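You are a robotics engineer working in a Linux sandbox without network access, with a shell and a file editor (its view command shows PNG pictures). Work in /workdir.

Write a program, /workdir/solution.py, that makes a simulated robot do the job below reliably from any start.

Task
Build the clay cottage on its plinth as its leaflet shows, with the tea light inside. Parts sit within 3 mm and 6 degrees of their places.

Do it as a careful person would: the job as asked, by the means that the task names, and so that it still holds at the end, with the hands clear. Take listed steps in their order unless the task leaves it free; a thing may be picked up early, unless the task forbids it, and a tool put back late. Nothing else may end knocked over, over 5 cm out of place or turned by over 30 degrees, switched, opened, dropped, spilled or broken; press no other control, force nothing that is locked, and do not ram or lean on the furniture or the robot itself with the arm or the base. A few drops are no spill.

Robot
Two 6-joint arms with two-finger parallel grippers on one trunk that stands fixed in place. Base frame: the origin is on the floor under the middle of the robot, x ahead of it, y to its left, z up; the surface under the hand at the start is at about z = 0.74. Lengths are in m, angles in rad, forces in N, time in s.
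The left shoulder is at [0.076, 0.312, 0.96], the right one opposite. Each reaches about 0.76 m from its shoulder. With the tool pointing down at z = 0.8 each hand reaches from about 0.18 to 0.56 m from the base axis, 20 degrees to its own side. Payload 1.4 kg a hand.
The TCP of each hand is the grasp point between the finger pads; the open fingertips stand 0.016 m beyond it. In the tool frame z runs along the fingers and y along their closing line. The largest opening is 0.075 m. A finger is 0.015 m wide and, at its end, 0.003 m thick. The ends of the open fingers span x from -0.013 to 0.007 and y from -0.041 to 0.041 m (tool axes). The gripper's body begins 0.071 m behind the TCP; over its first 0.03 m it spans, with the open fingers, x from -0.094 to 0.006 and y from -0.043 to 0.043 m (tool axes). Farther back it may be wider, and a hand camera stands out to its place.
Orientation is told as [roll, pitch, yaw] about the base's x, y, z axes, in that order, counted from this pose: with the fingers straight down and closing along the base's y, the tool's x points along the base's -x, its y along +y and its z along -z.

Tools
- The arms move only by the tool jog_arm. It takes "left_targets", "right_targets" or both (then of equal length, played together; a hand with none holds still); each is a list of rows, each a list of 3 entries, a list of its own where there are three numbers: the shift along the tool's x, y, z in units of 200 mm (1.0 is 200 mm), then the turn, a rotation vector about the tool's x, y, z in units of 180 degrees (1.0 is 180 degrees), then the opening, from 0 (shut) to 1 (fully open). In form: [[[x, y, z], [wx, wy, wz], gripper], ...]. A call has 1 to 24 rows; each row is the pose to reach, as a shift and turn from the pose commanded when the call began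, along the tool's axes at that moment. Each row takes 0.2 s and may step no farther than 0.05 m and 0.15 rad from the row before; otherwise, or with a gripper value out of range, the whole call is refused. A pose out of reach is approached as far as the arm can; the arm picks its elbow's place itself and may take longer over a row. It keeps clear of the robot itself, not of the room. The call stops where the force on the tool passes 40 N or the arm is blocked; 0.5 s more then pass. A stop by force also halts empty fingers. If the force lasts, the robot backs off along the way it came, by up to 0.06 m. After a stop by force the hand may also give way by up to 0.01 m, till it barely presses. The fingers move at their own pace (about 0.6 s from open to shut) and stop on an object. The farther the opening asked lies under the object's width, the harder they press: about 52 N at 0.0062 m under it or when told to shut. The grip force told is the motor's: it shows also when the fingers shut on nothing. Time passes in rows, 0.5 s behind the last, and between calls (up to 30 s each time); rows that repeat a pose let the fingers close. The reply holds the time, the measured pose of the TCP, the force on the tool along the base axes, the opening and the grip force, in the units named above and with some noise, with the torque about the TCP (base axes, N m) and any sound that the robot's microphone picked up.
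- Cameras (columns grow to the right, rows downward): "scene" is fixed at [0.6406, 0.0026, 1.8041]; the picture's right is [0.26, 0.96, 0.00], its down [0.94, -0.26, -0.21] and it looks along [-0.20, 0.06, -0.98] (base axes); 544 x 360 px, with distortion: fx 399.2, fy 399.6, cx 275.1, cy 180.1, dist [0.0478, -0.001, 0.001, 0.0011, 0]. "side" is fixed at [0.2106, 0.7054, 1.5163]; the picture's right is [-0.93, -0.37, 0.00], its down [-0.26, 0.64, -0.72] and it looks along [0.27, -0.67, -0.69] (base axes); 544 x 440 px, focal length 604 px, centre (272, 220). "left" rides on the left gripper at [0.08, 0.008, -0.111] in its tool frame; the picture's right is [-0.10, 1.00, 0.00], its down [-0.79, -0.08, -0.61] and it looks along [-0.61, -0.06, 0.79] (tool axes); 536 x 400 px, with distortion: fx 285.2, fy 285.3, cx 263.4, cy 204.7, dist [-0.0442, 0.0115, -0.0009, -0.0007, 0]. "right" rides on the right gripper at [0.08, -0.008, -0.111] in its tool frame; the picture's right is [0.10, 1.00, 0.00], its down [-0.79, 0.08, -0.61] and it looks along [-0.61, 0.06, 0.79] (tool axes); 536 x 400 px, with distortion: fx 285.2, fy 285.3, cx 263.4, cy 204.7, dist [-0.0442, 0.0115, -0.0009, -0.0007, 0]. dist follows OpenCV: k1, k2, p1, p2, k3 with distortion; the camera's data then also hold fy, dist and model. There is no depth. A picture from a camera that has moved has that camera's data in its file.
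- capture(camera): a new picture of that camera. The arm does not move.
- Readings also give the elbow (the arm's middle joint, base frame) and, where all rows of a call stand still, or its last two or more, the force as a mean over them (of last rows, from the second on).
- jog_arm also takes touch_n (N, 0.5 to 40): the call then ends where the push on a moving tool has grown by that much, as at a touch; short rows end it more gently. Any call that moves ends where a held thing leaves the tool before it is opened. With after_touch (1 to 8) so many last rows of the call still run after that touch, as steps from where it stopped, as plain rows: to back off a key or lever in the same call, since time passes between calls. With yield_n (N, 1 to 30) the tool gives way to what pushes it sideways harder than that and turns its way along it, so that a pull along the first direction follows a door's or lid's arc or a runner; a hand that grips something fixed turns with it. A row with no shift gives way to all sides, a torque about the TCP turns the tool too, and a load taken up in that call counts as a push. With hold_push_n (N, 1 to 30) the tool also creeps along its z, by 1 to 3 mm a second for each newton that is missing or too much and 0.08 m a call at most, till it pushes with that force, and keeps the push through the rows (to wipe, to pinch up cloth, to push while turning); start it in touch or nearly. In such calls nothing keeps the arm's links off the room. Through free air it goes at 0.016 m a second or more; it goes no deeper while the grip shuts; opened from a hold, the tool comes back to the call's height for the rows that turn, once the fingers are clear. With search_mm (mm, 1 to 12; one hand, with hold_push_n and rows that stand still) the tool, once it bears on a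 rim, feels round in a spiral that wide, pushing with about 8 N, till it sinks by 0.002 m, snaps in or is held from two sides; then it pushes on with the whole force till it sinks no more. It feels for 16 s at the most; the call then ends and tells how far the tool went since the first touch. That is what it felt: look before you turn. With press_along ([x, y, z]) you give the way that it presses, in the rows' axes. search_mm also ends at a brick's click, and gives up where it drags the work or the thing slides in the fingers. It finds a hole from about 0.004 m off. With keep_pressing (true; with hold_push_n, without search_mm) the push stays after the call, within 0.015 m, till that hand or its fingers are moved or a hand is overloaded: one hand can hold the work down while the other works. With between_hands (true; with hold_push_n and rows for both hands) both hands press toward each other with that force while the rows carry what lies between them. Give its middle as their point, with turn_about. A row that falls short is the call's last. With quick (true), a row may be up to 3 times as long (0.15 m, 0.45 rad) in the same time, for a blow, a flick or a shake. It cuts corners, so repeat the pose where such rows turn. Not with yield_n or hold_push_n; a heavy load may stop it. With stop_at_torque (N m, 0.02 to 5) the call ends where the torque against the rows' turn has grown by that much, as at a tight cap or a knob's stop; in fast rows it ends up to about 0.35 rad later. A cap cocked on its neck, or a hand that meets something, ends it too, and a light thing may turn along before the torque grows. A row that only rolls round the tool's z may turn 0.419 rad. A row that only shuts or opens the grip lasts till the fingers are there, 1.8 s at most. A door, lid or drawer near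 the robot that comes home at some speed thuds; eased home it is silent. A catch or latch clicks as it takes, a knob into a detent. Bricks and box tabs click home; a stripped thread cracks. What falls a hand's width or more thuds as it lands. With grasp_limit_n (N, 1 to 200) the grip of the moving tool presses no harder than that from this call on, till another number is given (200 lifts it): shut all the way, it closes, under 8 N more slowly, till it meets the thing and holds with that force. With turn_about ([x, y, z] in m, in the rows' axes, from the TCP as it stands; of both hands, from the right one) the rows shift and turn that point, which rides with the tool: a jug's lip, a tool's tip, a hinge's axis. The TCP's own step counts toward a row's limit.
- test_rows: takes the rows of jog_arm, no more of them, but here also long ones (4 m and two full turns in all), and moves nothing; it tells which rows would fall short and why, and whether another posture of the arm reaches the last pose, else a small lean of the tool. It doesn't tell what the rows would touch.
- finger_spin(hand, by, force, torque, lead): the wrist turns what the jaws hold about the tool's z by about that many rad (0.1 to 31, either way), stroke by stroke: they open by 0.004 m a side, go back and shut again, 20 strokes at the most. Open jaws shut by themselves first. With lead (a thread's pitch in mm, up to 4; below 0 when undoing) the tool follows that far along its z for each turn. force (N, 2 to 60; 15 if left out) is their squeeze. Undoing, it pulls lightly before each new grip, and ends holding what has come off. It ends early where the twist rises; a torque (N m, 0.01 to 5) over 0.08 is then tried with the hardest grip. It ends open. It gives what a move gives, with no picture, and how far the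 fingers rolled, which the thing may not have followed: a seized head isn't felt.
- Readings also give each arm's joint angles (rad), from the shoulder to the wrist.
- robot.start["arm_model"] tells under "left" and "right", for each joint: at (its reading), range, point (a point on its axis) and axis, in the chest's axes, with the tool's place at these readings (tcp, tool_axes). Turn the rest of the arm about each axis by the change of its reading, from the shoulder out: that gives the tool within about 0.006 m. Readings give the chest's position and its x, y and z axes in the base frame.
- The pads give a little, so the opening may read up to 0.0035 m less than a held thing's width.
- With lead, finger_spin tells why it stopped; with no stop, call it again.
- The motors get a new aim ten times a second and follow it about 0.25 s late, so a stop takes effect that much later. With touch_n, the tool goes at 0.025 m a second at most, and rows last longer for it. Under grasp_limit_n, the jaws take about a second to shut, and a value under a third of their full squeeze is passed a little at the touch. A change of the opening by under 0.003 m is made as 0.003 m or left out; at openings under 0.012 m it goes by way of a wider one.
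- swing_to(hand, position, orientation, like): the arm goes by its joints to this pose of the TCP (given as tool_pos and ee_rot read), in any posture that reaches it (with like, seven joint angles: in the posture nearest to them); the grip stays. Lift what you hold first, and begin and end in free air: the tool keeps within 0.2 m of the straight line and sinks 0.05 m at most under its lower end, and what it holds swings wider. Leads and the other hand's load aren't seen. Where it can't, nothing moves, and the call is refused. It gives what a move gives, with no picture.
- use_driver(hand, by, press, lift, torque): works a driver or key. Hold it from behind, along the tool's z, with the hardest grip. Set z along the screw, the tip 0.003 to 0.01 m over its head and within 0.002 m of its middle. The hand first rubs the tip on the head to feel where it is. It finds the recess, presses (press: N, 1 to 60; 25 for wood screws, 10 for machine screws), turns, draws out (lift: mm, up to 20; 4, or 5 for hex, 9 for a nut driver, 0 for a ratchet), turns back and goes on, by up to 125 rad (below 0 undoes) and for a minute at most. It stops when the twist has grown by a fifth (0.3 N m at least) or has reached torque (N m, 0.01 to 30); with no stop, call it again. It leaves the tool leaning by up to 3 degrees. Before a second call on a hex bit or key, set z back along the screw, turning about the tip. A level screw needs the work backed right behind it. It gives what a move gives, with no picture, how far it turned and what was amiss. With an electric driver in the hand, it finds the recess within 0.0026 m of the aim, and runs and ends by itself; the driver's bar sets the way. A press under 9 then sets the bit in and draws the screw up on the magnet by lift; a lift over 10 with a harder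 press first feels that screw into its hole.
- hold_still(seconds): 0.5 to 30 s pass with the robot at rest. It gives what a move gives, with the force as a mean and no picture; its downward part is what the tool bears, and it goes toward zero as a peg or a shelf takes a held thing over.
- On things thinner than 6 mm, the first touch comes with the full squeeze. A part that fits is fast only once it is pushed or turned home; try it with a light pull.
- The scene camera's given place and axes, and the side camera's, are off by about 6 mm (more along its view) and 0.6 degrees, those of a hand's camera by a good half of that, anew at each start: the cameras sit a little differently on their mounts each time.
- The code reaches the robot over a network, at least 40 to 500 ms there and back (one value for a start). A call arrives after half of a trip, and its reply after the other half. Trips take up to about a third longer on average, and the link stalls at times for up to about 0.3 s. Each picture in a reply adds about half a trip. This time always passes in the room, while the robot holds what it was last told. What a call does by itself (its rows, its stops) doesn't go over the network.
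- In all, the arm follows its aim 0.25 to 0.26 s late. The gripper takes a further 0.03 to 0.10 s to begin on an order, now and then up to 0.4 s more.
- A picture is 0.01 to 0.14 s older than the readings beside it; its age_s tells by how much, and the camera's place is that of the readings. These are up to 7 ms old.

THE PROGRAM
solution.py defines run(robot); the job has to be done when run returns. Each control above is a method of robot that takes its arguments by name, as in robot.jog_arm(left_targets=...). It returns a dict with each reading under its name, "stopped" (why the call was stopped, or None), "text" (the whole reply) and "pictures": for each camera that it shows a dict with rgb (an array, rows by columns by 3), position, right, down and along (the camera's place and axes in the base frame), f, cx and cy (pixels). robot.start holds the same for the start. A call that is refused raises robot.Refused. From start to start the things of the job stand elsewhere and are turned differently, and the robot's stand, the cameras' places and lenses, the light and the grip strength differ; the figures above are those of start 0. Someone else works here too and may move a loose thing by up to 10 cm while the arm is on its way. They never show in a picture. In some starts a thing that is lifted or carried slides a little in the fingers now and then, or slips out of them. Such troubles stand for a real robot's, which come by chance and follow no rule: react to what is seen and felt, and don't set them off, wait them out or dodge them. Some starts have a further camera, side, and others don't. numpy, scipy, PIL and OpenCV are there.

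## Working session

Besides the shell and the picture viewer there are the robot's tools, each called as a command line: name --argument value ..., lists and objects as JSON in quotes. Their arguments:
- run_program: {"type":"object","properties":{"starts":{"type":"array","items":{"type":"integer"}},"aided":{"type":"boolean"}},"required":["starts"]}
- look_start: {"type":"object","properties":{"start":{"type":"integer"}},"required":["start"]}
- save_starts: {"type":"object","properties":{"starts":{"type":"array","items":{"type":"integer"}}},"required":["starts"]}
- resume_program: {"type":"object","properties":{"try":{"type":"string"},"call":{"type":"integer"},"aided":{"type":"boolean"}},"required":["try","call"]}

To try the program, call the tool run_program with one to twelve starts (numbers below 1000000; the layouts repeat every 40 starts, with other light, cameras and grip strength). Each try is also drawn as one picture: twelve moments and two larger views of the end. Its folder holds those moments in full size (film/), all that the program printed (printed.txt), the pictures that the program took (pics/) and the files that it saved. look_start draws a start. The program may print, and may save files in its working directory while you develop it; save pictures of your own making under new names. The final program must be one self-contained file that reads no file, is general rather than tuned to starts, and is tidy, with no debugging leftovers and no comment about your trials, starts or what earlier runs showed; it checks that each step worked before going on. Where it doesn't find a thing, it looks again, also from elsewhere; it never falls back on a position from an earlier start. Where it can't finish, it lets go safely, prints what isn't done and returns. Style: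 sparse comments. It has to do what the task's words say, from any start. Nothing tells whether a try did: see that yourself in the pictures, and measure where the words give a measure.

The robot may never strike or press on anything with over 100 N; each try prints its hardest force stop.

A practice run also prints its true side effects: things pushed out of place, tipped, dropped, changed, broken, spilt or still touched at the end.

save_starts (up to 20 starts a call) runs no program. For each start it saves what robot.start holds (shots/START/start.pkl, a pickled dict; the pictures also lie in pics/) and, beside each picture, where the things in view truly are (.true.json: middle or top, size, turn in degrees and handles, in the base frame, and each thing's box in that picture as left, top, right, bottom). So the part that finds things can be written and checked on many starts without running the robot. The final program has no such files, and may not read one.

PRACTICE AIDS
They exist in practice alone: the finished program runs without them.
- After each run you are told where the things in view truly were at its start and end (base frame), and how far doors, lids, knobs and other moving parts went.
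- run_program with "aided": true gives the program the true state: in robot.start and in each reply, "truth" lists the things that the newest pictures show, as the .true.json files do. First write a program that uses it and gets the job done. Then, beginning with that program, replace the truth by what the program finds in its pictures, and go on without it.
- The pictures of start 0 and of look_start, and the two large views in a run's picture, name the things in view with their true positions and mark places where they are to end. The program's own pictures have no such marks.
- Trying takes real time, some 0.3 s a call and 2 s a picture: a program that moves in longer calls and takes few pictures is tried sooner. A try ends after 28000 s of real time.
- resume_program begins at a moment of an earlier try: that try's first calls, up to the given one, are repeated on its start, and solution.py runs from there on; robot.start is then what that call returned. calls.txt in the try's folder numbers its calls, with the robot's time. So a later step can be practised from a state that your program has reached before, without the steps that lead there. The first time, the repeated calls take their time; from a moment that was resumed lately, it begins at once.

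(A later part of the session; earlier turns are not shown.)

```bash
cd /workdir && ls src && wc -l src/*.py && cat src/g_hand.py && cat src/h_plan.py
```

```text
a_base.py
b_geo.py
c_kit.py
d_world.py
e_view.py
f_scene.py
g_hand.py
h_plan.py
i_job.py
   171 src/a_base.py
   259 src/b_geo.py
   131 src/c_kit.py
   158 src/d_world.py
   399 src/e_view.py
   134 src/f_scene.py
   212 src/g_hand.py
   148 src/h_plan.py
   546 src/i_job.py
  2158 total


# ---------------------------------------------------------------- moving

CRUISE, STROKE, ARM_PAD = TABLE + 0.1, 0.045, 0.02
LEVEL = np.array([1, 1, 0, 0, 0, 1])


class Trouble(Exception):
    """A step did not go as planned."""


def lifted(q, by):
    """The arm drawn up at the shoulder, with the hand keeping its lean as far as it can."""
    q = q.copy()
    q[1] -= by
    q[3] = min(q[3] + by, UPPER[3] - 0.1)
    return q


def hand_shape(T, opening):
    return [Block(gripper_at(round(opening * 1e4)), T), Block(WRIST, T)]


def arm_shape(s, q, opening):
    frames = links(s, q)
    return hand_shape(frames[-1], opening) + [Block(model, frames[j]) for j, model in LIMBS.items()]


@functools.lru_cache(maxsize=None)
def padded(model):
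    model = copy.copy(model)
    model.hulls = [planes - (0, 0, 0, ARM_PAD) for planes in model.hulls]
    model.bounds = model.bounds[0] - ARM_PAD, model.bounds[1] + ARM_PAD
    return model


def keep_out(blocks):
    """The room that the robot keeps free round an arm."""
    return [Block(padded(block.model), block.T) for block in blocks]


class Hand:
    """One arm with its gripper and camera. Poses are true ones unless they are called orders."""

    def __init__(self, world, side):
        self.world, self.robot, self.side, self.s = world, world.robot, side, SIGN[side]
        start = self.robot.start
        self.tool = Tool(world.filter, self.s, np.delete(start[side + '_joint angles'], 2))
        self.camera = Frame(world.filter, side)
        self.camera.put(self.tool, camera_mount(self.s), spread((2, 2, 4), 0.25))
        self.body = Frame(world.filter, 'gripper', GRIPPER)
        self.body.put(self.tool, np.eye(4), spread(0.03, 0.01))
        self.held, self.width = None, 0.0
        self.note(start)
        self.order, self.grip = self.read_pose(), self.opening
        self.home = tool_pose(shoulder(self.s) + rz(self.s * 55 * DEG) @ (0.3, 0, 0.03), self.s * 55 * DEG, 10 * DEG)

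    def note(self, reply):
        self.tool.read(np.delete(reply[self.side + '_joint angles'], 2))
        self.opening = reply[self.side + '_grip_width']
        self.body.model = gripper_at(round(self.opening * 1e4))

    @property
    def T(self):
        return self.tool.T

    def shape(self):
        return arm_shape(self.s, self.tool.q, self.opening)

    def read_pose(self):
        return links(self.s, self.tool.reading)[-1]

    def order_for(self, q):
        return links(self.s, self.tool.reading_for(q))[-1]

    def joints_for(self, T):
        q = solve_joints(self.s, T)
        q = q.clip(LOWER + self.tool.errors[0], UPPER + self.tool.errors[0])
        if norm(difference(links(self.s, q)[-1], T) * (1, 1, 1, 0.1, 0.1, 0.1)) > 0.012:
            raise Trouble(f"a pose is out of the {self.side} arm's reach")
        return q

    def send(self, orders, grips=None):
        """Plays orders as rows. Returns whether all of them ran."""
        grips = grips or [self.grip] * len(orders)
        for first in range(0, len(orders), 24):
            batch = list(zip(orders, grips))[first:first + 24]
            steps = [(log(inv(self.order) @ T), grip) for T, grip in batch]
            rows = [[(d[:3] / 0.2).tolist(), (d[3:] / np.pi).tolist(), float(np.clip(grip / FULL_OPENING, 0, 1))] for d, grip in steps]
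            try:
                reply = self.robot.jog_arm(**{self.side + '_targets': rows})
            except self.robot.Refused as refusal:
                raise Trouble(f'the {self.side} arm refused a move: {refusal}') from None
            self.note(reply)
            whole = not reply['stopped'] and 'out of reach' not in reply['text']
            self.order, self.grip = batch[-1][0] if whole else self.read_pose(), batch[-1][1]
            if self.held and self.opening < self.width - 0.005:
                part, self.held = self.held, None
                part.lose()
                raise Trouble(f'the {part.kind} slipped out of the fingers')
            if 'other arm' in reply['text'] or reply['stopped']:
                raise Trouble(f'the {self.side} arm was stopped')
            if not whole:
                return False
        return True

    def towards(self, goals, step):
        """Orders that lead through the goals in straight lines."""
        orders = [self.order]
        for goal in goals:
            origin, gap = orders[-1], log(inv(orders[-1]) @ goal)
            n = int(max(norm(gap[:3]) / step, norm(gap[3:]) / min(0.13, 5 * step))) + 1
            orders += [between(origin, goal, (k + 1) / n) for k in range(n)]
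        return orders[1:]

    def go(self, *poses, step=0.02, mend=0.5):
        """Moves in straight lines. Starting in free air, it can make up for a share of what the arm lags behind its order."""
        self.order = moved(self.order, (difference(self.read_pose(), self.order) * mend).clip(-spread(3, 1), spread(3, 1)))
        return self.send(self.towards([self.order_for(self.joints_for(T)) for T in poses], step))

    def lower(self, T, step=0.02):
        """Goes down through what should be free air, a short way at a time."""
        start = self.T
        count = int((start[2, 3] - T[2, 3]) / 0.026) + 1 if start[2, 3] > T[2, 3] else 1
        for k in range(count):
            goal = between(start, T, (k + 1) / count)
            self.go(goal, step=step, mend=0 if k else 0.5)
            if self.T[2, 3] > goal[2, 3] + 0.008:
                self.go(raised(self.T, 0.01), mend=0)
                raise Trouble(f'the {self.side} hand came down on something')

        self.send([self.order], [opening])

    def route(self, goal, margin=0.02):
        """Joint waypoints to a posture, over everything that stands in the way."""
        start, rng = self.tool.q, self.world.rng
        crowd = self.world.crowd([self.held], keep_out(self.world.other(self).shape()))
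        unknown = Crowd([], CRUISE - margin)

        def room(q):
            gripper, wrist, _, *limbs = arm_shape(self.s, q, self.opening)
            blocks = [gripper, wrist, *limbs] + ([Block(self.held.model, gripper.T @ self.held.local)] if self.held else [])
            ahead = app(inv(links(self.s, q)[0]) @ gripper.T, (-0.044, 0, -0.1663))[0]
            return gripper.T[:3, 3], np.array([min(crowd.room(blocks), ahead - 0.04), unknown.room(blocks)])

        ends = [room(start), room(goal)]

        @functools.lru_cache(maxsize=None)
        def free(a, b):
            way = np.linspace(a, b, int(np.abs(np.subtract(a, b)) @ (20, 20, 16, 10, 10, 5)) + 2)
            for at, left in map(room, rng.permutation(way)):
                needed = np.minimum(*[had - 0.003 + np.array([0.15, 0.3]) * norm(at - end) for end, had in ends])
                if np.any(left < needed.clip(max=margin)):
                    return False
            return True

        lifts = sorted(itertools.product((0, 0.1, 0.2, 0.35, 0.5), repeat=2), key=lambda pair: sum(pair) + max(pair))
        ways = [(start, lifted(start, up), lifted(goal, down), goal) for up, down in lifts]
        for _ in range(60):
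            via = lifted(start + rng.uniform(0, 1, 6) * (goal - start) + rng.normal(0, 0.25, 6), rng.uniform(0.1, 0.7))
            up, down = rng.choice((0, 0.1, 0.2, 0.35), 2)
            ways.append((start, lifted(start, up), via.clip(LOWER + 0.3, UPPER - 0.3), lifted(goal, down), goal))
        for way in ways:
            if all(free(tuple(a), tuple(b)) for a, b in zip(way, way[1:]) if norm(b - a) > 0):
                return way

    def travel(self, T, grip=None):
        """Goes to a pose in free air, if there is a way; the other arm makes room if it has to."""
        goal, other = self.joints_for(T), self.world.other(self)
        if T is not self.home and not other.held and Crowd(keep_out(other.shape()), 0).room(arm_shape(self.s, goal, self.opening)) < 0.015:
            other.park()
        way = self.route(goal)
        if way is None and T is not self.home and not other.held:
            other.park()
            way = self.route(goal)
        way = way or self.route(goal, 0.01)
        if way is None:
            return False
        goals = [self.order_for(q) for a, b in zip(way, way[1:]) if norm(b - a) > 0
                 for q in np.linspace(a, b, int(np.abs(b - a) @ (14, 14, 12, 8, 8, 7) / 1.5) + 2)[1:]]
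        orders = self.towards(goals or [self.order], 0.04)
        grips = [self.grip if grip is None or k < len(orders) - 3 else grip for k in range(len(orders))]
        if not self.send(orders, grips) and norm(self.T[:3, 3] - T[:3, 3]) > 0.02:
            raise Trouble(f'the {self.side} arm was stopped on its way')
        return True

    def reach(self, T, grip=None):
        if not self.travel(T, grip):
            raise Trouble(f'there is no free way for the {self.side} arm')

    def over(self, T, least):
        """A pose at least that far over another, at cruising height where the arm reaches so far."""
        inward = np.r_[(shoulder(self.s) - T[:3, 3])[:2], 0]
        rise = max(least, CRUISE + 0.02 - T[2, 3] + (0.05 if self.held else 0))
        for height, pull in itertools.product(np.linspace(rise, least, 4), (0, 0.015, 0.03, -0.02)):
            above = shifted(raised(T, height), inward / norm(inward) * pull)
            if self.tool.solve(above)[1] > 0.03 and self.world.crowd([self.held]).room(hand_shape(above, self.opening)) > 0.015:
                return above
        return raised(T, least)

    def withdraw(self):
        """Rises straight out from between things, then on to cruising height."""
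        ups = [raised(self.T, height) for height in (0, 0.015, 0.03, STROKE)]
        ups = [T for T in ups if self.tool.solve(T)[1] > -0.05] or ups[:1]
        self.go(ups[-1], step=0.012, mend=0)
        self.go(self.over(self.T, 0), mend=0)

    def park(self):
        if norm(log(inv(self.T) @ self.home) * (1, 1, 1, 0.1, 0.1, 0.1)) > 0.06:
            self.travel(self.home)


# ---------------------------------------------------------------- choosing grasps and viewpoints

# Per kind, in millimetres and degrees: the point between the pads, the closing line's heading,
# the width there, how far the TCP stays behind that point, and a cost for the less sure holds.
GABLE_PINCHES = [(0, 0, 68, 0, 8, 0, 0), (16, 0, 57, 0, 8, 0, 0.3), (-16, 0, 57, 0, 8, 0, 0.3)]
PINCHES = {
    'plinth': [(x, y, -3.5, yaw + flip, width, 11.5, cost) for flip in (0, 180)
               for x, y, yaw, width, cost in [(0, 12, 0, 56.4, 0), (0, 12, 90, 59.2, 0), (0, 58.5, 0, 19, 0.5), (54, -55, 0, 26.1, 0.7)]],
    'tea light': [(0, 0, 12, 0, 38, 10, 0), (0, 0, 14, 0, 38, 11, 0.2)],
    'doorway gable': GABLE_PINCHES,
    'window gable': GABLE_PINCHES,
    'wall': [(x, 0, z, 0, 8, 0, abs(x) / 60 + (z - 45) / 40) for x in (0, -12, 12) for z in (45, 52)],
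    'fence': [(x, 0, 30, 0, 7, 1, abs(x) / 50) for x in (0, -11, 11)],
    'door': [(0, 0, 38, 0, 7, 0, 0), (5, 0, 37, 0, 7, 3, 0.4), (-5, 0, 37, 0, 7, 3, 0.4)],
    'roof': [(2, 0, z, yaw, 20, 10.5, cost) for yaw in (0, 180) for z, cost in [(15, 0), (17, 0.5)]] + [
        (0, y, z, yaw, 48.4, 11.5, 0.5 + z / 8 + abs(y) / 60) for yaw in (90, 270) for y in (0, -34, 34) for z in (6, 7.5)],
    'ridge': [(0, y, 16.5, 90, 22, 9, abs(y) / 50) for y in (0, -20, 20)],
    'chimney': [(0, 0, 24, 0, 18.5, 8, 0)],
    'poplar': [(0, 0, 38, 0, 24.5, 6, 0)],
    'round tree': [(0, 0, 26, 0, 32, 7, 0)],
}
# Where a part may catch on its way down: the height over its place, how far it is tipped lengthwise and
# crosswise so that one corner goes in first, and how far it is then swept both ways. Millimetres and degrees.
Gate = collections.namedtuple('Gate', 'height tip lean along across', defaults=(0, 0, 0, 0))
GATES = {
    'tea light': [Gate(5, 4, 0, 3.5, 0)],
    'doorway gable': [Gate(8, 2, 4, 3.5, 3.5)],
    'window gable': [Gate(8, 2, 4, 3.5, 3.5)],
    'wall': [Gate(65, 8, 0, 1.2, 0), Gate(8, 0, 4, 0, 3.5)],
    'fence': [Gate(8, 2.5, 4, 3.5, 3.5)],
    'door': [Gate(8, 5, 4, 3, 3.5)],
    'roof': [Gate(0, along=2.5)],
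    'ridge': [Gate(9)],
    'chimney': [Gate(8)],
    'poplar': [Gate(10)],
    'round tree': [Gate(10)],
}
TAKE_GAP, LEAVE_GAP = 0.013, 0.008
AWKWARD, HOPELESS = 4.0, 6.5
Plan = collections.namedtuple('Plan', 'cost hand width take base leave')


def stroke_of(kind):
    return max(STROKE, (GATES[kind][0].height + 14) * MM)


def way_in(kind, gate, a, b):
    """Poses relative to a part's place that lead it through a gate, with the corner on the sides a and b ahead."""
    u, v = -2.5 * (gate.along > 0), -2.5 * (gate.across > 0)
    if gate.tip or gate.lean:
        way = [(u, v, 3, 1), (u, v, -5, 1), (u, gate.across, -6, 1), (gate.along, gate.across / 3, -8, 1), (gate.along / 2, 0, -14, 0.7), (0, 0, -20, 0)]
    else:
        way = [(u, v, 3, 0), (u, v, -20, 0), (gate.along, 0, -20, 0)]
    verts = MODELS[kind].verts
    corner = pose(verts[verts[:, 2] < 1e-6].max(0) * (a, b, 0))
    return [spot(a * u, b * v, max(gate.height + z, -4)) @ corner @ pose(R=turn(np.array([-b * gate.lean, a * gate.tip, 0]) * tilt * DEG)) @ inv(corner)
            for u, v, z, tilt in way]


def symmetry(kind):
    return np.array([spot(0, 0, 0, yaw) for yaw in range(0, 360, 20 if kind in ROUND else 360 if kind in ('roof', 'plinth') else 180)])


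@functools.lru_cache(maxsize=None)
def grasps(kind):
    """Tool poses in the part's frame, with their widths and costs."""
    itself = Crowd([] if kind == 'plinth' else [Block(MODELS[kind], np.eye(4))], -1)
    found = [(spot(x, y, z, yaw) @ tool_pose((0, 0, 0), pitch=pitch * DEG) @ spot(0, 0, -depth), width * MM, cost)
             for x, y, z, yaw, width, depth, cost in PINCHES[kind] for pitch in np.linspace(-60, 60, 17)]
    return tuple(map(np.array, zip(*[(G, width, cost) for G, width, cost in found if itself.room(hand_shape(G, width + 0.004)) > 0])))


def strain(hand, tools, stroke):
    """What it costs an arm to hold tool poses and to rise from them."""
    room = np.minimum(hand.tool.solve(tools)[1], hand.tool.solve(raised(tools, stroke))[1] + 0.04)
    lean = ((np.arcsin(-tools[..., 2, 0].clip(-1, 1)) - 10 * DEG) / (50 * DEG)) ** 2 + tools[..., 2, 1] ** 2
    return np.where(room > 0.07, lean + 1.5 * (1 - room / 0.3).clip(0) ** 2, np.inf)


class Stand:
    """A part at one pose, with each grasp in each of the part's symmetric turns."""

    def __init__(self, hands, kind, T, bodies, gap, stroke=STROKE, holds=None):
        self.G, self.widths, self.base_costs = holds or grasps(kind)
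        self.hands, self.turns, self.T, self.gap, self.stroke = hands, symmetry(kind), T, gap, stroke
        self.tools = T @ self.turns @ self.G[:, None]
        flat = [body for body in bodies if body.model.mats[0] in (LAWN, WOOD)]
        self.flat, self.tall = Crowd(flat), Crowd([body for body in bodies if body not in flat], 0)
        self.closeness = np.full(self.tools.shape[:2], np.nan)

    def costs(self, move=np.eye(4)):
        """Per arm, grasp and turn, with the part and its surroundings moved as given."""
        strains = np.array([strain(hand, move @ self.tools, self.stroke) for hand in self.hands])
        for g, k in np.argwhere(np.isfinite(strains).any(0) & np.isnan(self.closeness)):
            low, high, top = (hand_shape(raised(self.tools[g, k], h), self.widths[g] + self.gap) for h in (0, 0.02, 0.04))
            room = self.tall.room(low + high + top[:1]) if self.flat.room(low) > 0.0004 else 0
            self.closeness[g, k] = 2 * np.exp(-room / 0.003) + 0.4 * np.exp(-room / 0.015) if room > 0.0012 else np.inf
        return strains + np.nan_to_num(self.closeness, nan=np.inf, posinf=np.inf)


def best_plan(world, takes, target, base, noise=0.0):
    """The cheapest grasp, given what each costs where the part is, that also suits a target on a base."""
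    leaves = target.costs()
    total = takes.min(2) + leaves.min(2) + target.base_costs + world.rng.uniform(0, noise, takes.shape[:2])
    h, g = np.unravel_index(total.argmin(), total.shape)
    here, there = target.turns[takes[h, g].argmin()], target.turns[leaves[h, g].argmin()]
    return Plan(total[h, g], world.hands[h], target.widths[g], here @ target.G[g], base, inv(base.T) @ target.T @ there @ inv(here))


def finished_before(kind):
    """The kinds and places of the parts that may be on the plinth when one of this kind comes."""
    kinds = [dict.fromkeys(name.rstrip(' 12') for name in step) for step in STEPS]
    last = next(k for k, step in enumerate(kinds) if kind in step)
    return [(other, place) for step in kinds[:last + 1] for other in step for place in PLACES[other]]


def viewpoint(world, hands, points, distance, steepness, ignore=(), busy=(), across=np.zeros(3), towards=np.zeros(3)):
    """A hand, and a pose from which its camera sees the points from about that far and that steeply."""
    rng, n, target = world.rng, 4000, points.mean(0)
    options = []
    for hand in hands:
        T = np.tile(np.eye(4), (n, 1, 1))
        T[:, :3, :3] = Rotation.from_euler('xyz', rng.uniform((-25, -45, -180), (25, 20, 180), (n, 3)), degrees=True).as_matrix() @ DOWN
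        seen = rng.uniform((-0.5, -0.55, 1), (0.5, -0.15, 1), (n, 3))
        seen *= (rng.uniform(0.85, 1.6, n) * distance / norm(seen))[:, None]
        T[:, :3, 3] = target - np.einsum('nij,nj->ni', T[:, :3, :3], app(hand.camera.local, seen))
        T[0], seen[0] = hand.T, app(inv(hand.camera.T), target)
        eyes = (T @ hand.camera.local)[:, :3, 3]
        rays = (target - eyes) / norm(seen)[:, None]
        q, room = hand.tool.solve(T)
        cost = ((np.arcsin(-rays[:, 2]) - steepness) / (20 * DEG)) ** 2 + 2 * np.abs(np.log(norm(seen) / distance)) + 1.5 * np.abs(rays @ across)
        cost += 2 * (norm(towards) - rays @ towards) + 0.1 * norm(q - hand.tool.q) + 0.5 * np.abs(seen[:, 0] / seen[:, 2]) - 0.4 * (np.arange(n) == 0)
        usable = (room > 0.12) & (T[:, 2, 3] > CRUISE + 0.02) & (np.abs(seen[:, 0]) < 0.55 * seen[:, 2]) & (np.abs(seen[:, 1] / seen[:, 2] + 0.35) < 0.25)
        options += [(cost[k], hand, T[k], q[k], eyes[k]) for k in np.flatnonzero(usable)]
    crowd, screens = world.crowd(extra=keep_out(busy)), world.crowd(ignore, busy)
    best = np.inf, None, None
    for cost, hand, T, q, eye in sorted(options, key=cheapness):
        if cost > best[0]:
            break
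        lines = points + np.linspace(0.04, 0.85, 45)[:, None, None] * (eye - points)
        cost += 4 * np.mean(screens.distances(lines.reshape(-1, 3)).reshape(45, -1).min(0) < 0)
        if cost < best[0]:
            gripper, wrist, _, *limbs = arm_shape(hand.s, q, FULL_OPENING)
            if crowd.room([gripper, wrist, *limbs]) > 0.028:
                best = cost, hand, T
    return best[1:]
```

```bash
cd /workdir && cat src/i_job.py
```

```text
# ---------------------------------------------------------------- the job

PECKS, TRIES = 7, 9
GROUND = Block(None, np.eye(4))


def landmarks(model, T, below=np.inf):
    points = model.points[model.points[:, 2] < below]
    return app(T, points[::1 + len(points) // 16])


class Job:
    def __init__(self, robot):
        self.world = World(robot)
        self.hands, self.plinth = self.world.hands, self.world.plinth
        self.parts = [self.world[name] for name in PARTS]
        self.slides = 0
        self.dragged = collections.defaultdict(lambda: np.zeros(6))

    def holder(self, part):
        return next((hand for hand in self.hands if hand.held is part), None)

    def riders(self, thing):
        return [part for part in self.parts if part.parent is thing]

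    # ------------------------------------------------------------ finding

    def free_hands(self):
        return [hand for hand in self.hands if not hand.held]

    def look_at(self, points, focus, distance=0.24, steepness=50 * DEG, hands=None, **options):
        for _ in range(3):
            hand, T = viewpoint(self.world, hands or self.free_hands(), points, distance, steepness, **options)
            if hand and (norm(log(inv(hand.T) @ T)) < 1e-6 or hand.travel(T, FULL_OPENING)):
                return self.world.look(hand, focus)
            distance *= 1.15
        raise Trouble('no camera can be brought to see the place')

    def inspect(self, thing):
        """Whether a close look shows the thing where it is thought to be."""
        across = np.zeros(3)
        for _ in range(3):
            view = self.look_at(landmarks(thing.model, thing.T), [thing, thing.parent], 0.2 + thing.model.radius / 2, ignore=[thing], across=across)
            if thing.kind == 'roof' and thing.parent is None:
                flip = functools.partial(thing.put, None, thing.T @ spot(0, 0, 0, 180), NUDGED * (1, 1, 0.2, 0.1, 0.1, 1))
                view.explain([thing], [([thing], [(0, flip)])], 1)
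            if view.found[thing].good or view.found[thing].absent:
                return view.found[thing].good
            across = view.camera.T[:3, 2] * (2, 2, 0)
        return False

    def views_of_table(self):
        for hand in self.free_hands():
            hand.park()
        yield self.world.look()
        for x, y in itertools.product((0.38, 0.56), (0, 0.22, -0.22)):
            yield self.look_at(np.array([[x, y, TABLE + 0.03]]), [], 0.34, 65 * DEG)

    def locate(self, thing):
        """Makes sure where a thing is, searching the table if it isn't where it was."""
        if thing.known and self.inspect(thing):
            return
        if thing.parent:
            self.locate(thing.parent)
            if self.inspect(thing):
                return
        thing.lose()
        for view in self.views_of_table():
            if self.world.spot(view, thing) and self.inspect(thing):
                return
            thing.local = None
        raise Trouble(f'the {thing.kind} is nowhere to be seen')

    def get_bearings(self):
        """Finds everything, and lets each arm learn its errors by seeing the plinth from several postures."""
        world = self.world
        for hand in self.hands:
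            hand.park()
        world.survey()
        if not self.plinth.known:
            self.locate(self.plinth)
        for hand in self.hands:
            across = np.zeros(3)
            for distance, steepness in (0.32, 65), (0.26, 50), (0.24, 60):
                points = landmarks(self.plinth.model, self.plinth.T)
                view = self.look_at(points, [self.plinth], distance, steepness * DEG, [hand], ignore=[self.plinth], across=across)
                view.match([hand.body])
                across = view.camera.T[:3, 2] * (2, 2, 0)
            hand.park()
        for thing in world.things.values():
            if thing.parent is None and thing is not self.plinth:
                self.locate(thing)

    # ------------------------------------------------------------ planning

    def places(self, part):
        """The part's free places, each as the thing it rests on and the pose there."""
        if part.kind == 'chimney':
            return [(self.world['ridge'], inv(PLACES['ridge'][0]) @ PLACES['chimney'][0])]
        twins = [other for other in self.parts if other.kind == part.kind and other is not part and other.known]
        return [(self.plinth, place) for place in PLACES[part.kind]
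                if all(norm((self.plinth.T @ place - twin.T)[:3, 3]) > 0.012 for twin in twins)]

    def seated(self, part):
        """Whether the part is at one of its places, with something to spare."""
        if part.parent is not self.plinth:
            return False
        error, middle = inv(self.world.socket(part)) @ part.local, part.model.middle * (0, 0, 1)
        return norm(app(error, middle) - middle) < 2.6 * MM and norm(log(error)[3:]) < 4.5 * DEG

    def covered(self, part):
        """Whether a part of a later step rests on this one or shuts it in."""
        over = {'tea light': 'roof', 'doorway gable': 'roof', 'window gable': 'roof', 'wall': 'roof', 'roof': 'ridge', 'ridge': 'chimney'}
        return any(other.kind == over.get(part.kind) for other in self.riders(self.plinth))

    def gables(self):
        return [part for part in self.riders(self.plinth) if 'gable' in part.kind]

    def holds(self, part):
        """A part in the hand has only the grasp that it is in."""
        hand = self.holder(part)
        return (inv(part.local)[None], np.array([hand.width]), np.zeros(1)) if hand else grasps(part.kind)

    def stand(self, part, T=None, gap=TAKE_GAP, stroke=STROKE):
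        bodies = [body for body in self.world.bodies() if body is not part]
        return Stand(self.hands, part.kind, part.T if T is None else T, bodies, gap, stroke, self.holds(part))

    def takes(self, part):
        if self.holder(part):
            return np.array([[[0 if hand.held is part else np.inf]] for hand in self.hands])
        return self.stand(part).costs()

    def direct_plan(self, part, noise=0.0):
        takes = self.takes(part)
        plans = [best_plan(self.world, takes, self.stand(part, base.T @ place, LEAVE_GAP, stroke_of(part.kind)), base, noise)
                 for base, place in self.places(part)]
        return min(plans, key=lambda plan: plan.cost)

    def clear_for(self, thing, T, margin, ignore=(), extra=()):
        """Whether a thing would stand on the table at that pose without touching anything."""
        group = [thing, *self.riders(thing)]
        crowd, sides = self.world.crowd([*group, *ignore], extra), ConvexHull(self.world.top).equations
        crowd.floor = 0
        overhang = (app(T, thing.model.verts)[:, :2] @ sides[:, :2].T + sides[:, 2]).max()
        return overhang < 0.01 and crowd.room([Block(body.model, T @ inv(thing.T) @ body.T) for body in group]) > margin - thing.model.fuzz

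    def relay_plan(self, part, reserved=()):
        """A move to a free spot on the table, best one from which the part can be taken to its place."""
        bodies = [body for body in self.world.bodies() if body is not part]
        stand = functools.partial(Stand, self.hands, part.kind)
        leaves = np.min([stand(base.T @ place, bodies, LEAVE_GAP, stroke_of(part.kind)).costs().min(2) for base, place in self.places(part)], 0)
        leaves += grasps(part.kind)[2]
        rest = pose((0, 0, TABLE - part.model.verts[:, 2].min()))
        takes, holds = self.takes(part), self.holds(part)
        arriving, leaving = stand(rest, [], TAKE_GAP, holds=holds), stand(rest, [], TAKE_GAP)
        spots = []
        for x, y, yaw in self.world.rng.uniform((0.24, -0.34, -np.pi), (0.58, 0.34, np.pi), (400, 3)):
            move = pose((x, y, 0), rz(yaw))
            onward = min((leaving.costs(move).min(2) + leaves).min(), 2 * HOPELESS)
            spots.append(((takes.min(2) + arriving.costs(move).min(2) + arriving.base_costs).min() + onward + norm(part.T[:2, 3] - (x, y)), move @ rest))
        best = np.inf, None
        for cost, T in sorted(spots, key=cheapness):
            if cost < best[0] and self.clear_for(part, T, 0.03, extra=reserved):
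                plan = best_plan(self.world, takes, self.stand(part, T), GROUND)
                cost = plan.cost + min((stand(T, bodies, TAKE_GAP).costs().min(2) + leaves).min(), 2 * HOPELESS)
                best = min(best, (cost, plan), key=cheapness)
        if best[0] > 2 * HOPELESS and not (best[1] and (reserved or self.holder(part))):
            raise Trouble(f'no grasp brings the {part.kind} to its place')
        return best[1]

    def effort(self, part):
        """How hard the part is to bring to its place, as a function of how its board or the plinth is moved."""
        source = self.stand(part)
        free = PLACES[part.kind] if part.kind == 'chimney' else [place for _, place in self.places(part)]
        place = free[-part.name.endswith('2')]
        bodies = [self.plinth] + [Block(MODELS[kind], self.plinth.T @ other) for kind, other in finished_before(part.kind) if other is not place]
        target = Stand(self.hands, part.kind, self.plinth.T @ place, bodies, LEAVE_GAP, stroke_of(part.kind))
        takes, leaves = source.costs().min(2), target.costs().min(2)
        if part.parent is None:
            takes = takes.clip(max=2.5)
        elif np.isinf(takes.min()):
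            takes = 1 + source.costs(pose(0.2 * (shoulder(np.sign(part.T[1, 3])) - part.T[:3, 3]) * (1, 1, 0))).min(2)

        def cost(thing, move):
            total = takes + target.costs(move).min(2) if thing is self.plinth else source.costs(move).min(2) + leaves
            return min((total + source.base_costs).min(), 2 * HOPELESS)
        return cost

    def efforts(self, thing):
        """The costs of all parts that are still to come from a board or to the plinth, as a function of its pose."""
        parts = [part for part in self.parts if part.known and not self.seated(part) and not self.holder(part)]
        efforts = [self.effort(part) for part in parts if thing in (self.plinth, part.parent)]
        return lambda T: np.array([0] + [effort(thing, T @ inv(thing.T)) for effort in efforts])

    def bring_near(self, thing):
        """Slides the plinth or a board to where the arms manage its parts better, loose parts making way. Returns whether it did."""
        rng, efforts, is_plinth = self.world.rng, self.efforts(thing), thing is self.plinth
        now = efforts(thing.T)
        if now.max() < AWKWARD:
            return False
        loose = [part for part in self.riders(None) if part.known and self.takes(part).min() < AWKWARD]
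        inward = np.r_[(0.36, 0 if is_plinth else 0.3 * np.sign(thing.T[1, 3])) - thing.T[:2, 3], 0, 0, 0, 0]
        options = [(now.sum() + now.max() - 1.5, np.zeros(6), [], [])]
        for k in range(400):
            scatter = rng.normal(0, spread(45, 30 * is_plinth) * LEVEL)
            by = scatter + inward * rng.uniform(0, 1) if k < 280 else 0.3 * scatter + min(options, key=cheapness)[1]
            way = [Block(thing.model, moved(thing.T, by * share)) for share in (1, 0.75, 0.5, 0.25)]
            if all(self.clear_for(thing, block.T, margin, loose) for block, margin in zip(way, (0.014, 0.01, 0.007, 0.003))):
                costs, blocking = efforts(way[0].T), [part for part in loose if Crowd(way, 0).room([part]) < 0.02]
                trouble = (12 if is_plinth else 25) * norm(by[:3]) + 1.5 * abs(by[5]) + 3 * len(blocking)
                options.append((costs.sum() + costs.max() + trouble, by, way, blocking))
        for cost, by, way, blocking in sorted(options, key=cheapness)[:20]:
            if cost < options[0][0] and self.handle_for(thing, by):
                for part in blocking:
                    self.carry(part, self.relay_plan(part, way))
                return self.slide(thing, by)
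        return False

    def put_back(self, board):
        """Slides a board back once its parts are in reach from there, at the latest before the last one leaves."""
        dragged = self.dragged[board]
        if norm(dragged[:3]) > 0.038 or abs(dragged[5]) > 20 * DEG:
            by = -dragged * max(1 - 0.015 / norm(dragged[:3]), 0.5)
            if len(self.riders(board)) == 1 or self.efforts(board)(moved(board.T, by)).max() < AWKWARD:
                return self.clear_for(board, moved(board.T, by), 0.003) and self.slide(board, by)

    # ------------------------------------------------------------ handling

    def see(self, hand, thing):
        if not self.world.look(hand, [thing, thing.parent]).found[thing].good:
            raise Trouble(f'the {thing.kind} is not where it was')

    def approach(self, hand, thing, take, opening):
        """Comes down on a thing by eye, to a pose in its frame."""
        hand.reach(hand.over(thing.T @ take, STROKE), opening)
        self.see(hand, thing)
        for height in STROKE, 0.022:
            hand.lower(raised(thing.T @ take, height))
            self.see(hand, thing)

    def grasp(self, part, plan, gap=TAKE_GAP):
        hand = plan.hand
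        self.approach(hand, part, plan.take, plan.width + gap)
        for _ in range(3):
            hand.lower(part.T @ plan.take, 0.008)
            self.world.look(hand, [part])
            if norm(log(inv(part.T @ plan.take) @ hand.T)[:3]) < 0.002:
                break
        hand.set_grip(0)
        if not -0.005 < hand.opening - plan.width < 0.003:
            self.release(hand, plan.width, part)
            raise Trouble(f'the fingers missed the {part.kind}')

    def release(self, hand, width, part):
        """Takes the strain off, opens as wide as there is room for, and leaves upwards."""
        crowd = Crowd([body for body in self.world.bodies() if body is not part and body.model.mats[0] not in (LAWN, WOOD)], 0)
        gaps = [gap for gap in (0.012, 0.016, 0.022) if part is not self.plinth
                and crowd.room([block for h in (0, 0.02) for block in hand_shape(raised(hand.T, h), width + gap)]) > 0.003]
        hand.go(hand.T, mend=0)
        hand.set_grip(width + max(gaps, default=LEAVE_GAP))
        hand.withdraw()

    def handle_for(self, thing, by):
        """How to hold a thing to slide it so: the plinth by its grooves while they are free, else by a part that stands in it."""
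        move, options = moved(thing.T, by) @ inv(thing.T), []
        bare = thing is self.plinth and len(self.riders(thing)) < 2
        for handle in [thing] if bare else [part for part in self.riders(thing) if thing is not self.plinth or part.kind in PLATES]:
            stand = self.stand(handle, gap=0.006 if bare else TAKE_GAP)
            total = stand.costs() + stand.costs(move) + stand.base_costs[:, None] + (0 if bare else 15 * norm(handle.local[:2, 3]) + (handle.kind in ROUND))
            h, g, k = np.unravel_index(total.argmin(), total.shape)
            options.append((Plan(total[h, g, k], self.hands[h], stand.widths[g], stand.turns[k] @ stand.G[g], None, None), handle, stand.gap))
        return min((option for option in options if np.isfinite(option[0].cost)), key=lambda option: option[0].cost, default=None)

    def slide(self, thing, by):
        """Drags the plinth or a board over the table. Returns whether a grasp allowed it."""
        if not (hold := self.handle_for(thing, by)):
            return False
        plan, handle, gap = hold
        hand = plan.hand
        self.grasp(handle, plan, gap)
        before, in_hand = thing.T, inv(hand.T) @ thing.T
        aim = goal = raised(moved(before, by) @ inv(in_hand), -0.001)
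        try:
            for _ in range(4):
                hand.go(aim, step=0.008, mend=0)
                short = difference(goal, hand.T) * LEVEL
                if norm(short[:3]) < 0.004:
                    break
                aim = moved(aim, short)
        finally:
            now = hand.T @ in_hand
            thing.put(None, pose((*now[:2, 3], before[2, 3]), rz(heading(now))), spread((3, 3, 0.5), (0.1, 0.1, 3)))
            self.dragged[thing] += difference(thing.T, before) * LEVEL
            self.release(hand, plan.width, handle)
        felt = thing.T
        self.locate(thing)
        self.dragged[thing] += difference(thing.T, felt) * LEVEL
        return True

    def fetch(self, part):
        """Draws a part that lies too far out nearer, with the shut fingertips pressed on its top. Returns whether it could."""
        corners = app(part.T, part.model.verts[part.model.solids[0]])
        points = corners.mean(0) + 0.7 * (corners - corners.mean(0))
        points[:, 2] = corners[:, 2].max()
        others, itself, options = self.world.crowd([part]), Crowd([part]), []
        for hand, point, swerve, pitch, length in itertools.product(self.hands, points, (0, -0.5, 0.5), (52, 42), (0.09, 0.05)):
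            azimuth = np.arctan2(*(point - shoulder(hand.s))[1::-1])
            shift = rz(azimuth + swerve) @ (-length, 0, 0)
            way = [tool_pose(point + share * shift, azimuth, (pitch - 15 * share) * DEG) @ spot(-6, 0, -14.3) for share in (0, 0.5, 1)]
            cost = strain(hand, way[0], STROKE) + abs(swerve) - 20 * length + 20 * norm(np.cross(point - corners.mean(0), shift / length))
            if np.isfinite(cost) and itself.room(hand_shape(raised(way[0], 0.003), 0)) > 0.002 and self.clear_for(part, shifted(part.T, shift), 0.012):
                if others.room([block for T in way for block in hand_shape(T, 0)]) > 0.005:
                    options.append((cost, hand, [inv(part.T) @ T for T in way], shift))
        if not options:
            return False
        _, hand, way, shift = min(options, key=cheapness)
        self.approach(hand, part, way[0], 0)
        hand.go(raised(part.T @ way[0], 0.006))
        hand.go(*[raised(part.T @ T, -0.005) for T in way], step=0.005)
        part.put(None, shifted(part.T, shift), spread((8, 8, 0.5), (0.1, 0.1, 10)))
        hand.withdraw()
        self.locate(part)
        return True

    def station(self, part, plan):
        """Sets the other hand to watch the part's foot where it is to go, clear of the arm that carries it."""
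        hand, leave = plan.hand, plan.base.T @ plan.leave
        busy = [block for T in (leave, part.T) for height in (0, 0.04, 0.08)
                for block in arm_shape(hand.s, solve_joints(hand.s, raised(T @ plan.take, height)), plan.width + TAKE_GAP)]
        across = (leave @ plan.take @ hand.camera.local)[:3, 2] * (1.5, 1.5, 0)
        try:
            view = self.look_at(landmarks(part.model, raised(leave, 0.008), 0.025), [self.plinth, plan.base], 0.24, 30 * DEG,
                                [self.world.other(hand)], ignore=[part], busy=busy, across=across)
        except Trouble:
            self.world.other(hand).park()
            return
        if view.found[plan.base].absent:
            raise Trouble(f'the {plan.base.kind} is not where it was')

    def pick(self, part, plan):
        hand = plan.hand
        self.grasp(part, plan)
        offset = log(inv(hand.T) @ part.T @ plan.take) * (1, 0, 1, 0, 1, 0)
        part.put(hand.tool, exp(offset) @ inv(plan.take), spread((1, 0.3, 1), (0.6, 1.5, 0.6)))
        hand.held, hand.width = part, plan.width
        hand.withdraw()
        self.world.look(hand)

    def ways_in(self, part, plan, gate):
        """The ways through a gate, those with the most room for the hand, the arm and the part first."""
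        hand, leave, options = plan.hand, plan.base.T @ plan.leave, []
        crowd = Crowd([body for body in self.world.bodies() if body is not part and body is not self.plinth], 0)
        for a, b in itertools.product((1, -1) if gate.tip else (1,), (1, -1) if gate.lean else (1,)):
            way = way_in(part.kind, gate, a, b)
            poses = leave @ np.array(way[:4])
            tools = poses @ inv(part.local)
            room = crowd.room([block for T in tools for block in hand_shape(T, hand.opening)])
            beside = crowd.room([Block(part.model, T) for T in poses])
            options.append((np.exp(-room / 0.002) + np.exp(-hand.tool.solve(tools)[1].min() / 0.04) - 100 * min(beside, 0.003), way))
        return [way for cost, way in sorted(options, key=cheapness) if cost < min(options, key=cheapness)[0] + 0.3]

    def watch(self, plan, *focus):
        views = [self.world.look(hand, [self.plinth, *focus]) for hand in (self.world.other(plan.hand), plan.hand)]
        if all(view.found[plan.base].absent for view in views):
            raise Trouble(f'the {plan.base.kind} is not where it was')
        return views

    def insert(self, part, plan, gate):
        """Leads the held part through a gate, trying anew wherever it catches."""
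        hand, ways = plan.hand, self.ways_in(part, plan, gate)

        def goal(offset):
            return plan.base.T @ plan.leave @ offset @ inv(part.local)

        for peck in range(PECKS):
            aside = exp(self.world.rng.normal(0, spread(0.6, 0.4) * LEVEL) * (peck > 1))
            hover, *way = aside @ np.array(ways[peck % len(ways)])
            if peck:
                hand.go(goal(raised(hover, 0.004)), step=0.008, mend=0)
            hand.lower(goal(hover), 0.008)
            self.watch(plan)
            hand.go(*map(goal, [hover, *way]), step=0.0025)
            part.loosen(PUSHED / 2)
            hand.tool.loosen(0.7)
            self.watch(plan)
            if (inv(plan.base.T @ plan.leave) @ part.T)[2, 3] < max(gate.height - 9, 2.5) * MM:
                return
        hand.go(goal(pose((0, 0, stroke_of(part.kind)))), step=0.008, mend=0)
        raise Trouble(f'the {part.kind} does not go into its place')

    def place(self, part, plan):
        """Brings the held part to a pose on a base, lets go, and sees that it stays there."""
        hand, base = plan.hand, plan.base
        gates = [Gate(0)] if base is GROUND else GATES[part.kind]
        entry = plan.leave @ spot(0, 0, gates[0].height + 15)
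        hand.reach(hand.over(base.T @ entry @ inv(part.local), 0.006))
        if not any(self.watch(plan, base)[0].found[thing].good for thing in (base, part)):
            self.station(part, plan)
        hand.lower(base.T @ entry @ inv(part.local))
        self.watch(plan)
        for gate in gates:
            self.insert(part, plan, gate)
        part.hand_to(None if base is GROUND else self.plinth, spread(0.7, 1))
        if base is self.plinth and part.kind not in ('roof', 'ridge'):
            part.put(base, self.world.socket(part), ON_PLINTH)
        hand.held = None
        self.release(hand, hand.width, part)
        if not any(view.found[part].good for view in self.watch(plan, part, *self.gables())):
            self.locate(part)

    def straighten(self, part, noise):
        """Pushes a plate that leans in its groove upright, with the shut fingertips. Returns whether there was a way."""
        upright = self.plinth.T @ self.world.socket(part)
        error = inv(upright) @ part.T
        if part.kind not in PLATES or norm(error[:3, 3]) > 0.003 or abs(error[1, 2]) < 0.03:
            return False
        out, options = np.sign(error[1, 2]) * upright[:3, 1], []
        itself, leaning, others = Crowd([Block(part.model, upright)], 0), Crowd([part], 0), self.world.crowd([part])
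        for _ in range(500):
            x, z, yaw, pitch = self.world.rng.uniform((-0.4, 0.45, -np.pi, -0.9), (0.4, 0.75, np.pi, 0.9))
            aim = app(upright, part.model.verts.max(0) * (x, 0, z))
            T = tool_pose(aim + 0.015 * out, yaw, pitch) @ spot(0, 0, -14)
            options += [(strain(hand, T, STROKE) + abs(x) + self.world.rng.uniform(0, noise), hand, T) for hand in self.hands]
        for cost, hand, T in sorted(options, key=cheapness):
            for _ in range(4):
                T = shifted(T, -out * itself.room(hand_shape(T, 0)))
            start, end = shifted(T, 0.014 * out), shifted(T, -0.001 * out)
            way_down = [block for height in (0, 0.015, 0.03, STROKE) for block in hand_shape(raised(start, height), 0)]
            tips = app(T, gripper_at(0).skin[gripper_at(0).skin[:, 2] > 0])
            if np.isfinite(cost) and itself.distances(tips).min() < 0.001 and leaning.room(way_down) > 0.003:
                if others.room(way_down + hand_shape(end, 0)) > 0.004:
                    break
        else:
            return False
        start, end = inv(self.plinth.T) @ start, inv(self.plinth.T) @ end
        self.approach(hand, self.plinth, start, 0)
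        hand.lower(self.plinth.T @ start, 0.008)
        self.world.look(hand, [self.plinth])
        hand.go(self.plinth.T @ end, step=0.0025)
        hand.go(self.plinth.T @ start, step=0.008, mend=0)
        hand.withdraw()
        self.locate(part)
        return True

    def carry(self, part, plan):
        self.station(part, plan)
        if not self.holder(part):
            self.pick(part, plan)
        self.place(part, plan)

    # ------------------------------------------------------------ the whole

    def advance(self, part, noise):
        """Takes the next step that brings a part to its place."""
        if part.parent is self.plinth:
            self.locate(part)
            if self.seated(part) or part.parent is self.plinth and self.straighten(part, noise):
                return
            if self.covered(part):
                raise Trouble(f'the {part.kind} is askew under other parts')
        if len(self.riders(self.plinth)) < 2 and not self.holder(part) and self.slides < 3 and self.bring_near(self.plinth):
            self.slides += 1
            return
        board = next((self.world[name] for name in STORE if part.parent is self.world[name]), None)
        if board and self.put_back(board):
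            return
        plan = self.direct_plan(part, noise)
        if board and plan.cost > AWKWARD + noise and self.bring_near(board):
            return
        if plan.cost > HOPELESS + noise:
            if np.isinf(self.takes(part).min()) and self.fetch(part):
                return
            if not self.holder(part) and part.parent and self.bring_near(self.plinth):
                return
            plan = self.relay_plan(part)
        self.carry(part, plan)

    def next_part(self):
        """A part in the hand, or else the nearest of the first step that isn't finished."""
        for parts in [[hand.held for hand in self.hands if hand.held]] + [[self.world[name] for name in step] for step in STEPS]:
            parts = [part for part in parts if not self.seated(part)]
            if parts:
                return min(parts, key=lambda part: part.T[0, 3] if part.known else 0)

    def recover(self, part):
        for hand in self.hands:
            if self.world.crowd([hand.held]).room(hand_shape(hand.T, hand.opening)) < 0.02:
                hand.withdraw()
        self.locate(self.plinth)
        if not self.holder(part):
            self.locate(part)

    def review(self):
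        """Looks at the cottage from all round, and searches for any part that doesn't show where it should."""
        riders, views = self.riders(self.plinth), []
        for angle in 45, 135, 225, 315:
            points = app(self.plinth.T, np.array([[0, 12, 40], [60, 0, 20], [-60, 0, 20]]) * MM)
            views.append(self.look_at(points, [self.plinth, *riders], 0.27, 40 * DEG, ignore=riders, towards=self.plinth.T[:3, :3] @ rz(angle * DEG)[0]))
        for part in riders:
            if any(view.found[part].absent for view in views) and not any(view.found[part].good for view in views):
                self.locate(part)

    def build(self):
        tries, troubles = collections.Counter(), collections.Counter()
        troubled = reviewed = False
        while (part := self.next_part()) or not reviewed:
            tries[part] += 1
            if tries[part] > TRIES:
                return
            try:
                if troubled or part and not part.known:
                    self.recover(part or self.plinth)
                troubled, reviewed = False, not part
                if not part:
                    self.review()
                elif not self.seated(part):
                    self.advance(part, 0.4 * troubles[part])
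            except Trouble as trouble:
                print(f'Trying again: {trouble}.')
                troubles[part] += 1
                troubled = True

    def finish(self):
        """Sets down whatever is still held, takes the hands away and reports."""
        for hand in self.hands * 3:
            with contextlib.suppress(Trouble):
                if hand.held:
                    self.carry(hand.held, self.relay_plan(hand.held))
                hand.park()
        missing = [part.name for part in self.parts if not self.seated(part)]
        print('Not in place: ' + ', '.join(missing) + '.' if missing else 'The cottage is built.')


def run(robot):
    job = Job(robot)
    for _ in range(3):
        try:
            job.get_bearings()
        except Trouble as trouble:
            print(f'Looking again: {trouble}.')
        else:
            job.build()
            break
    job.finish()
```

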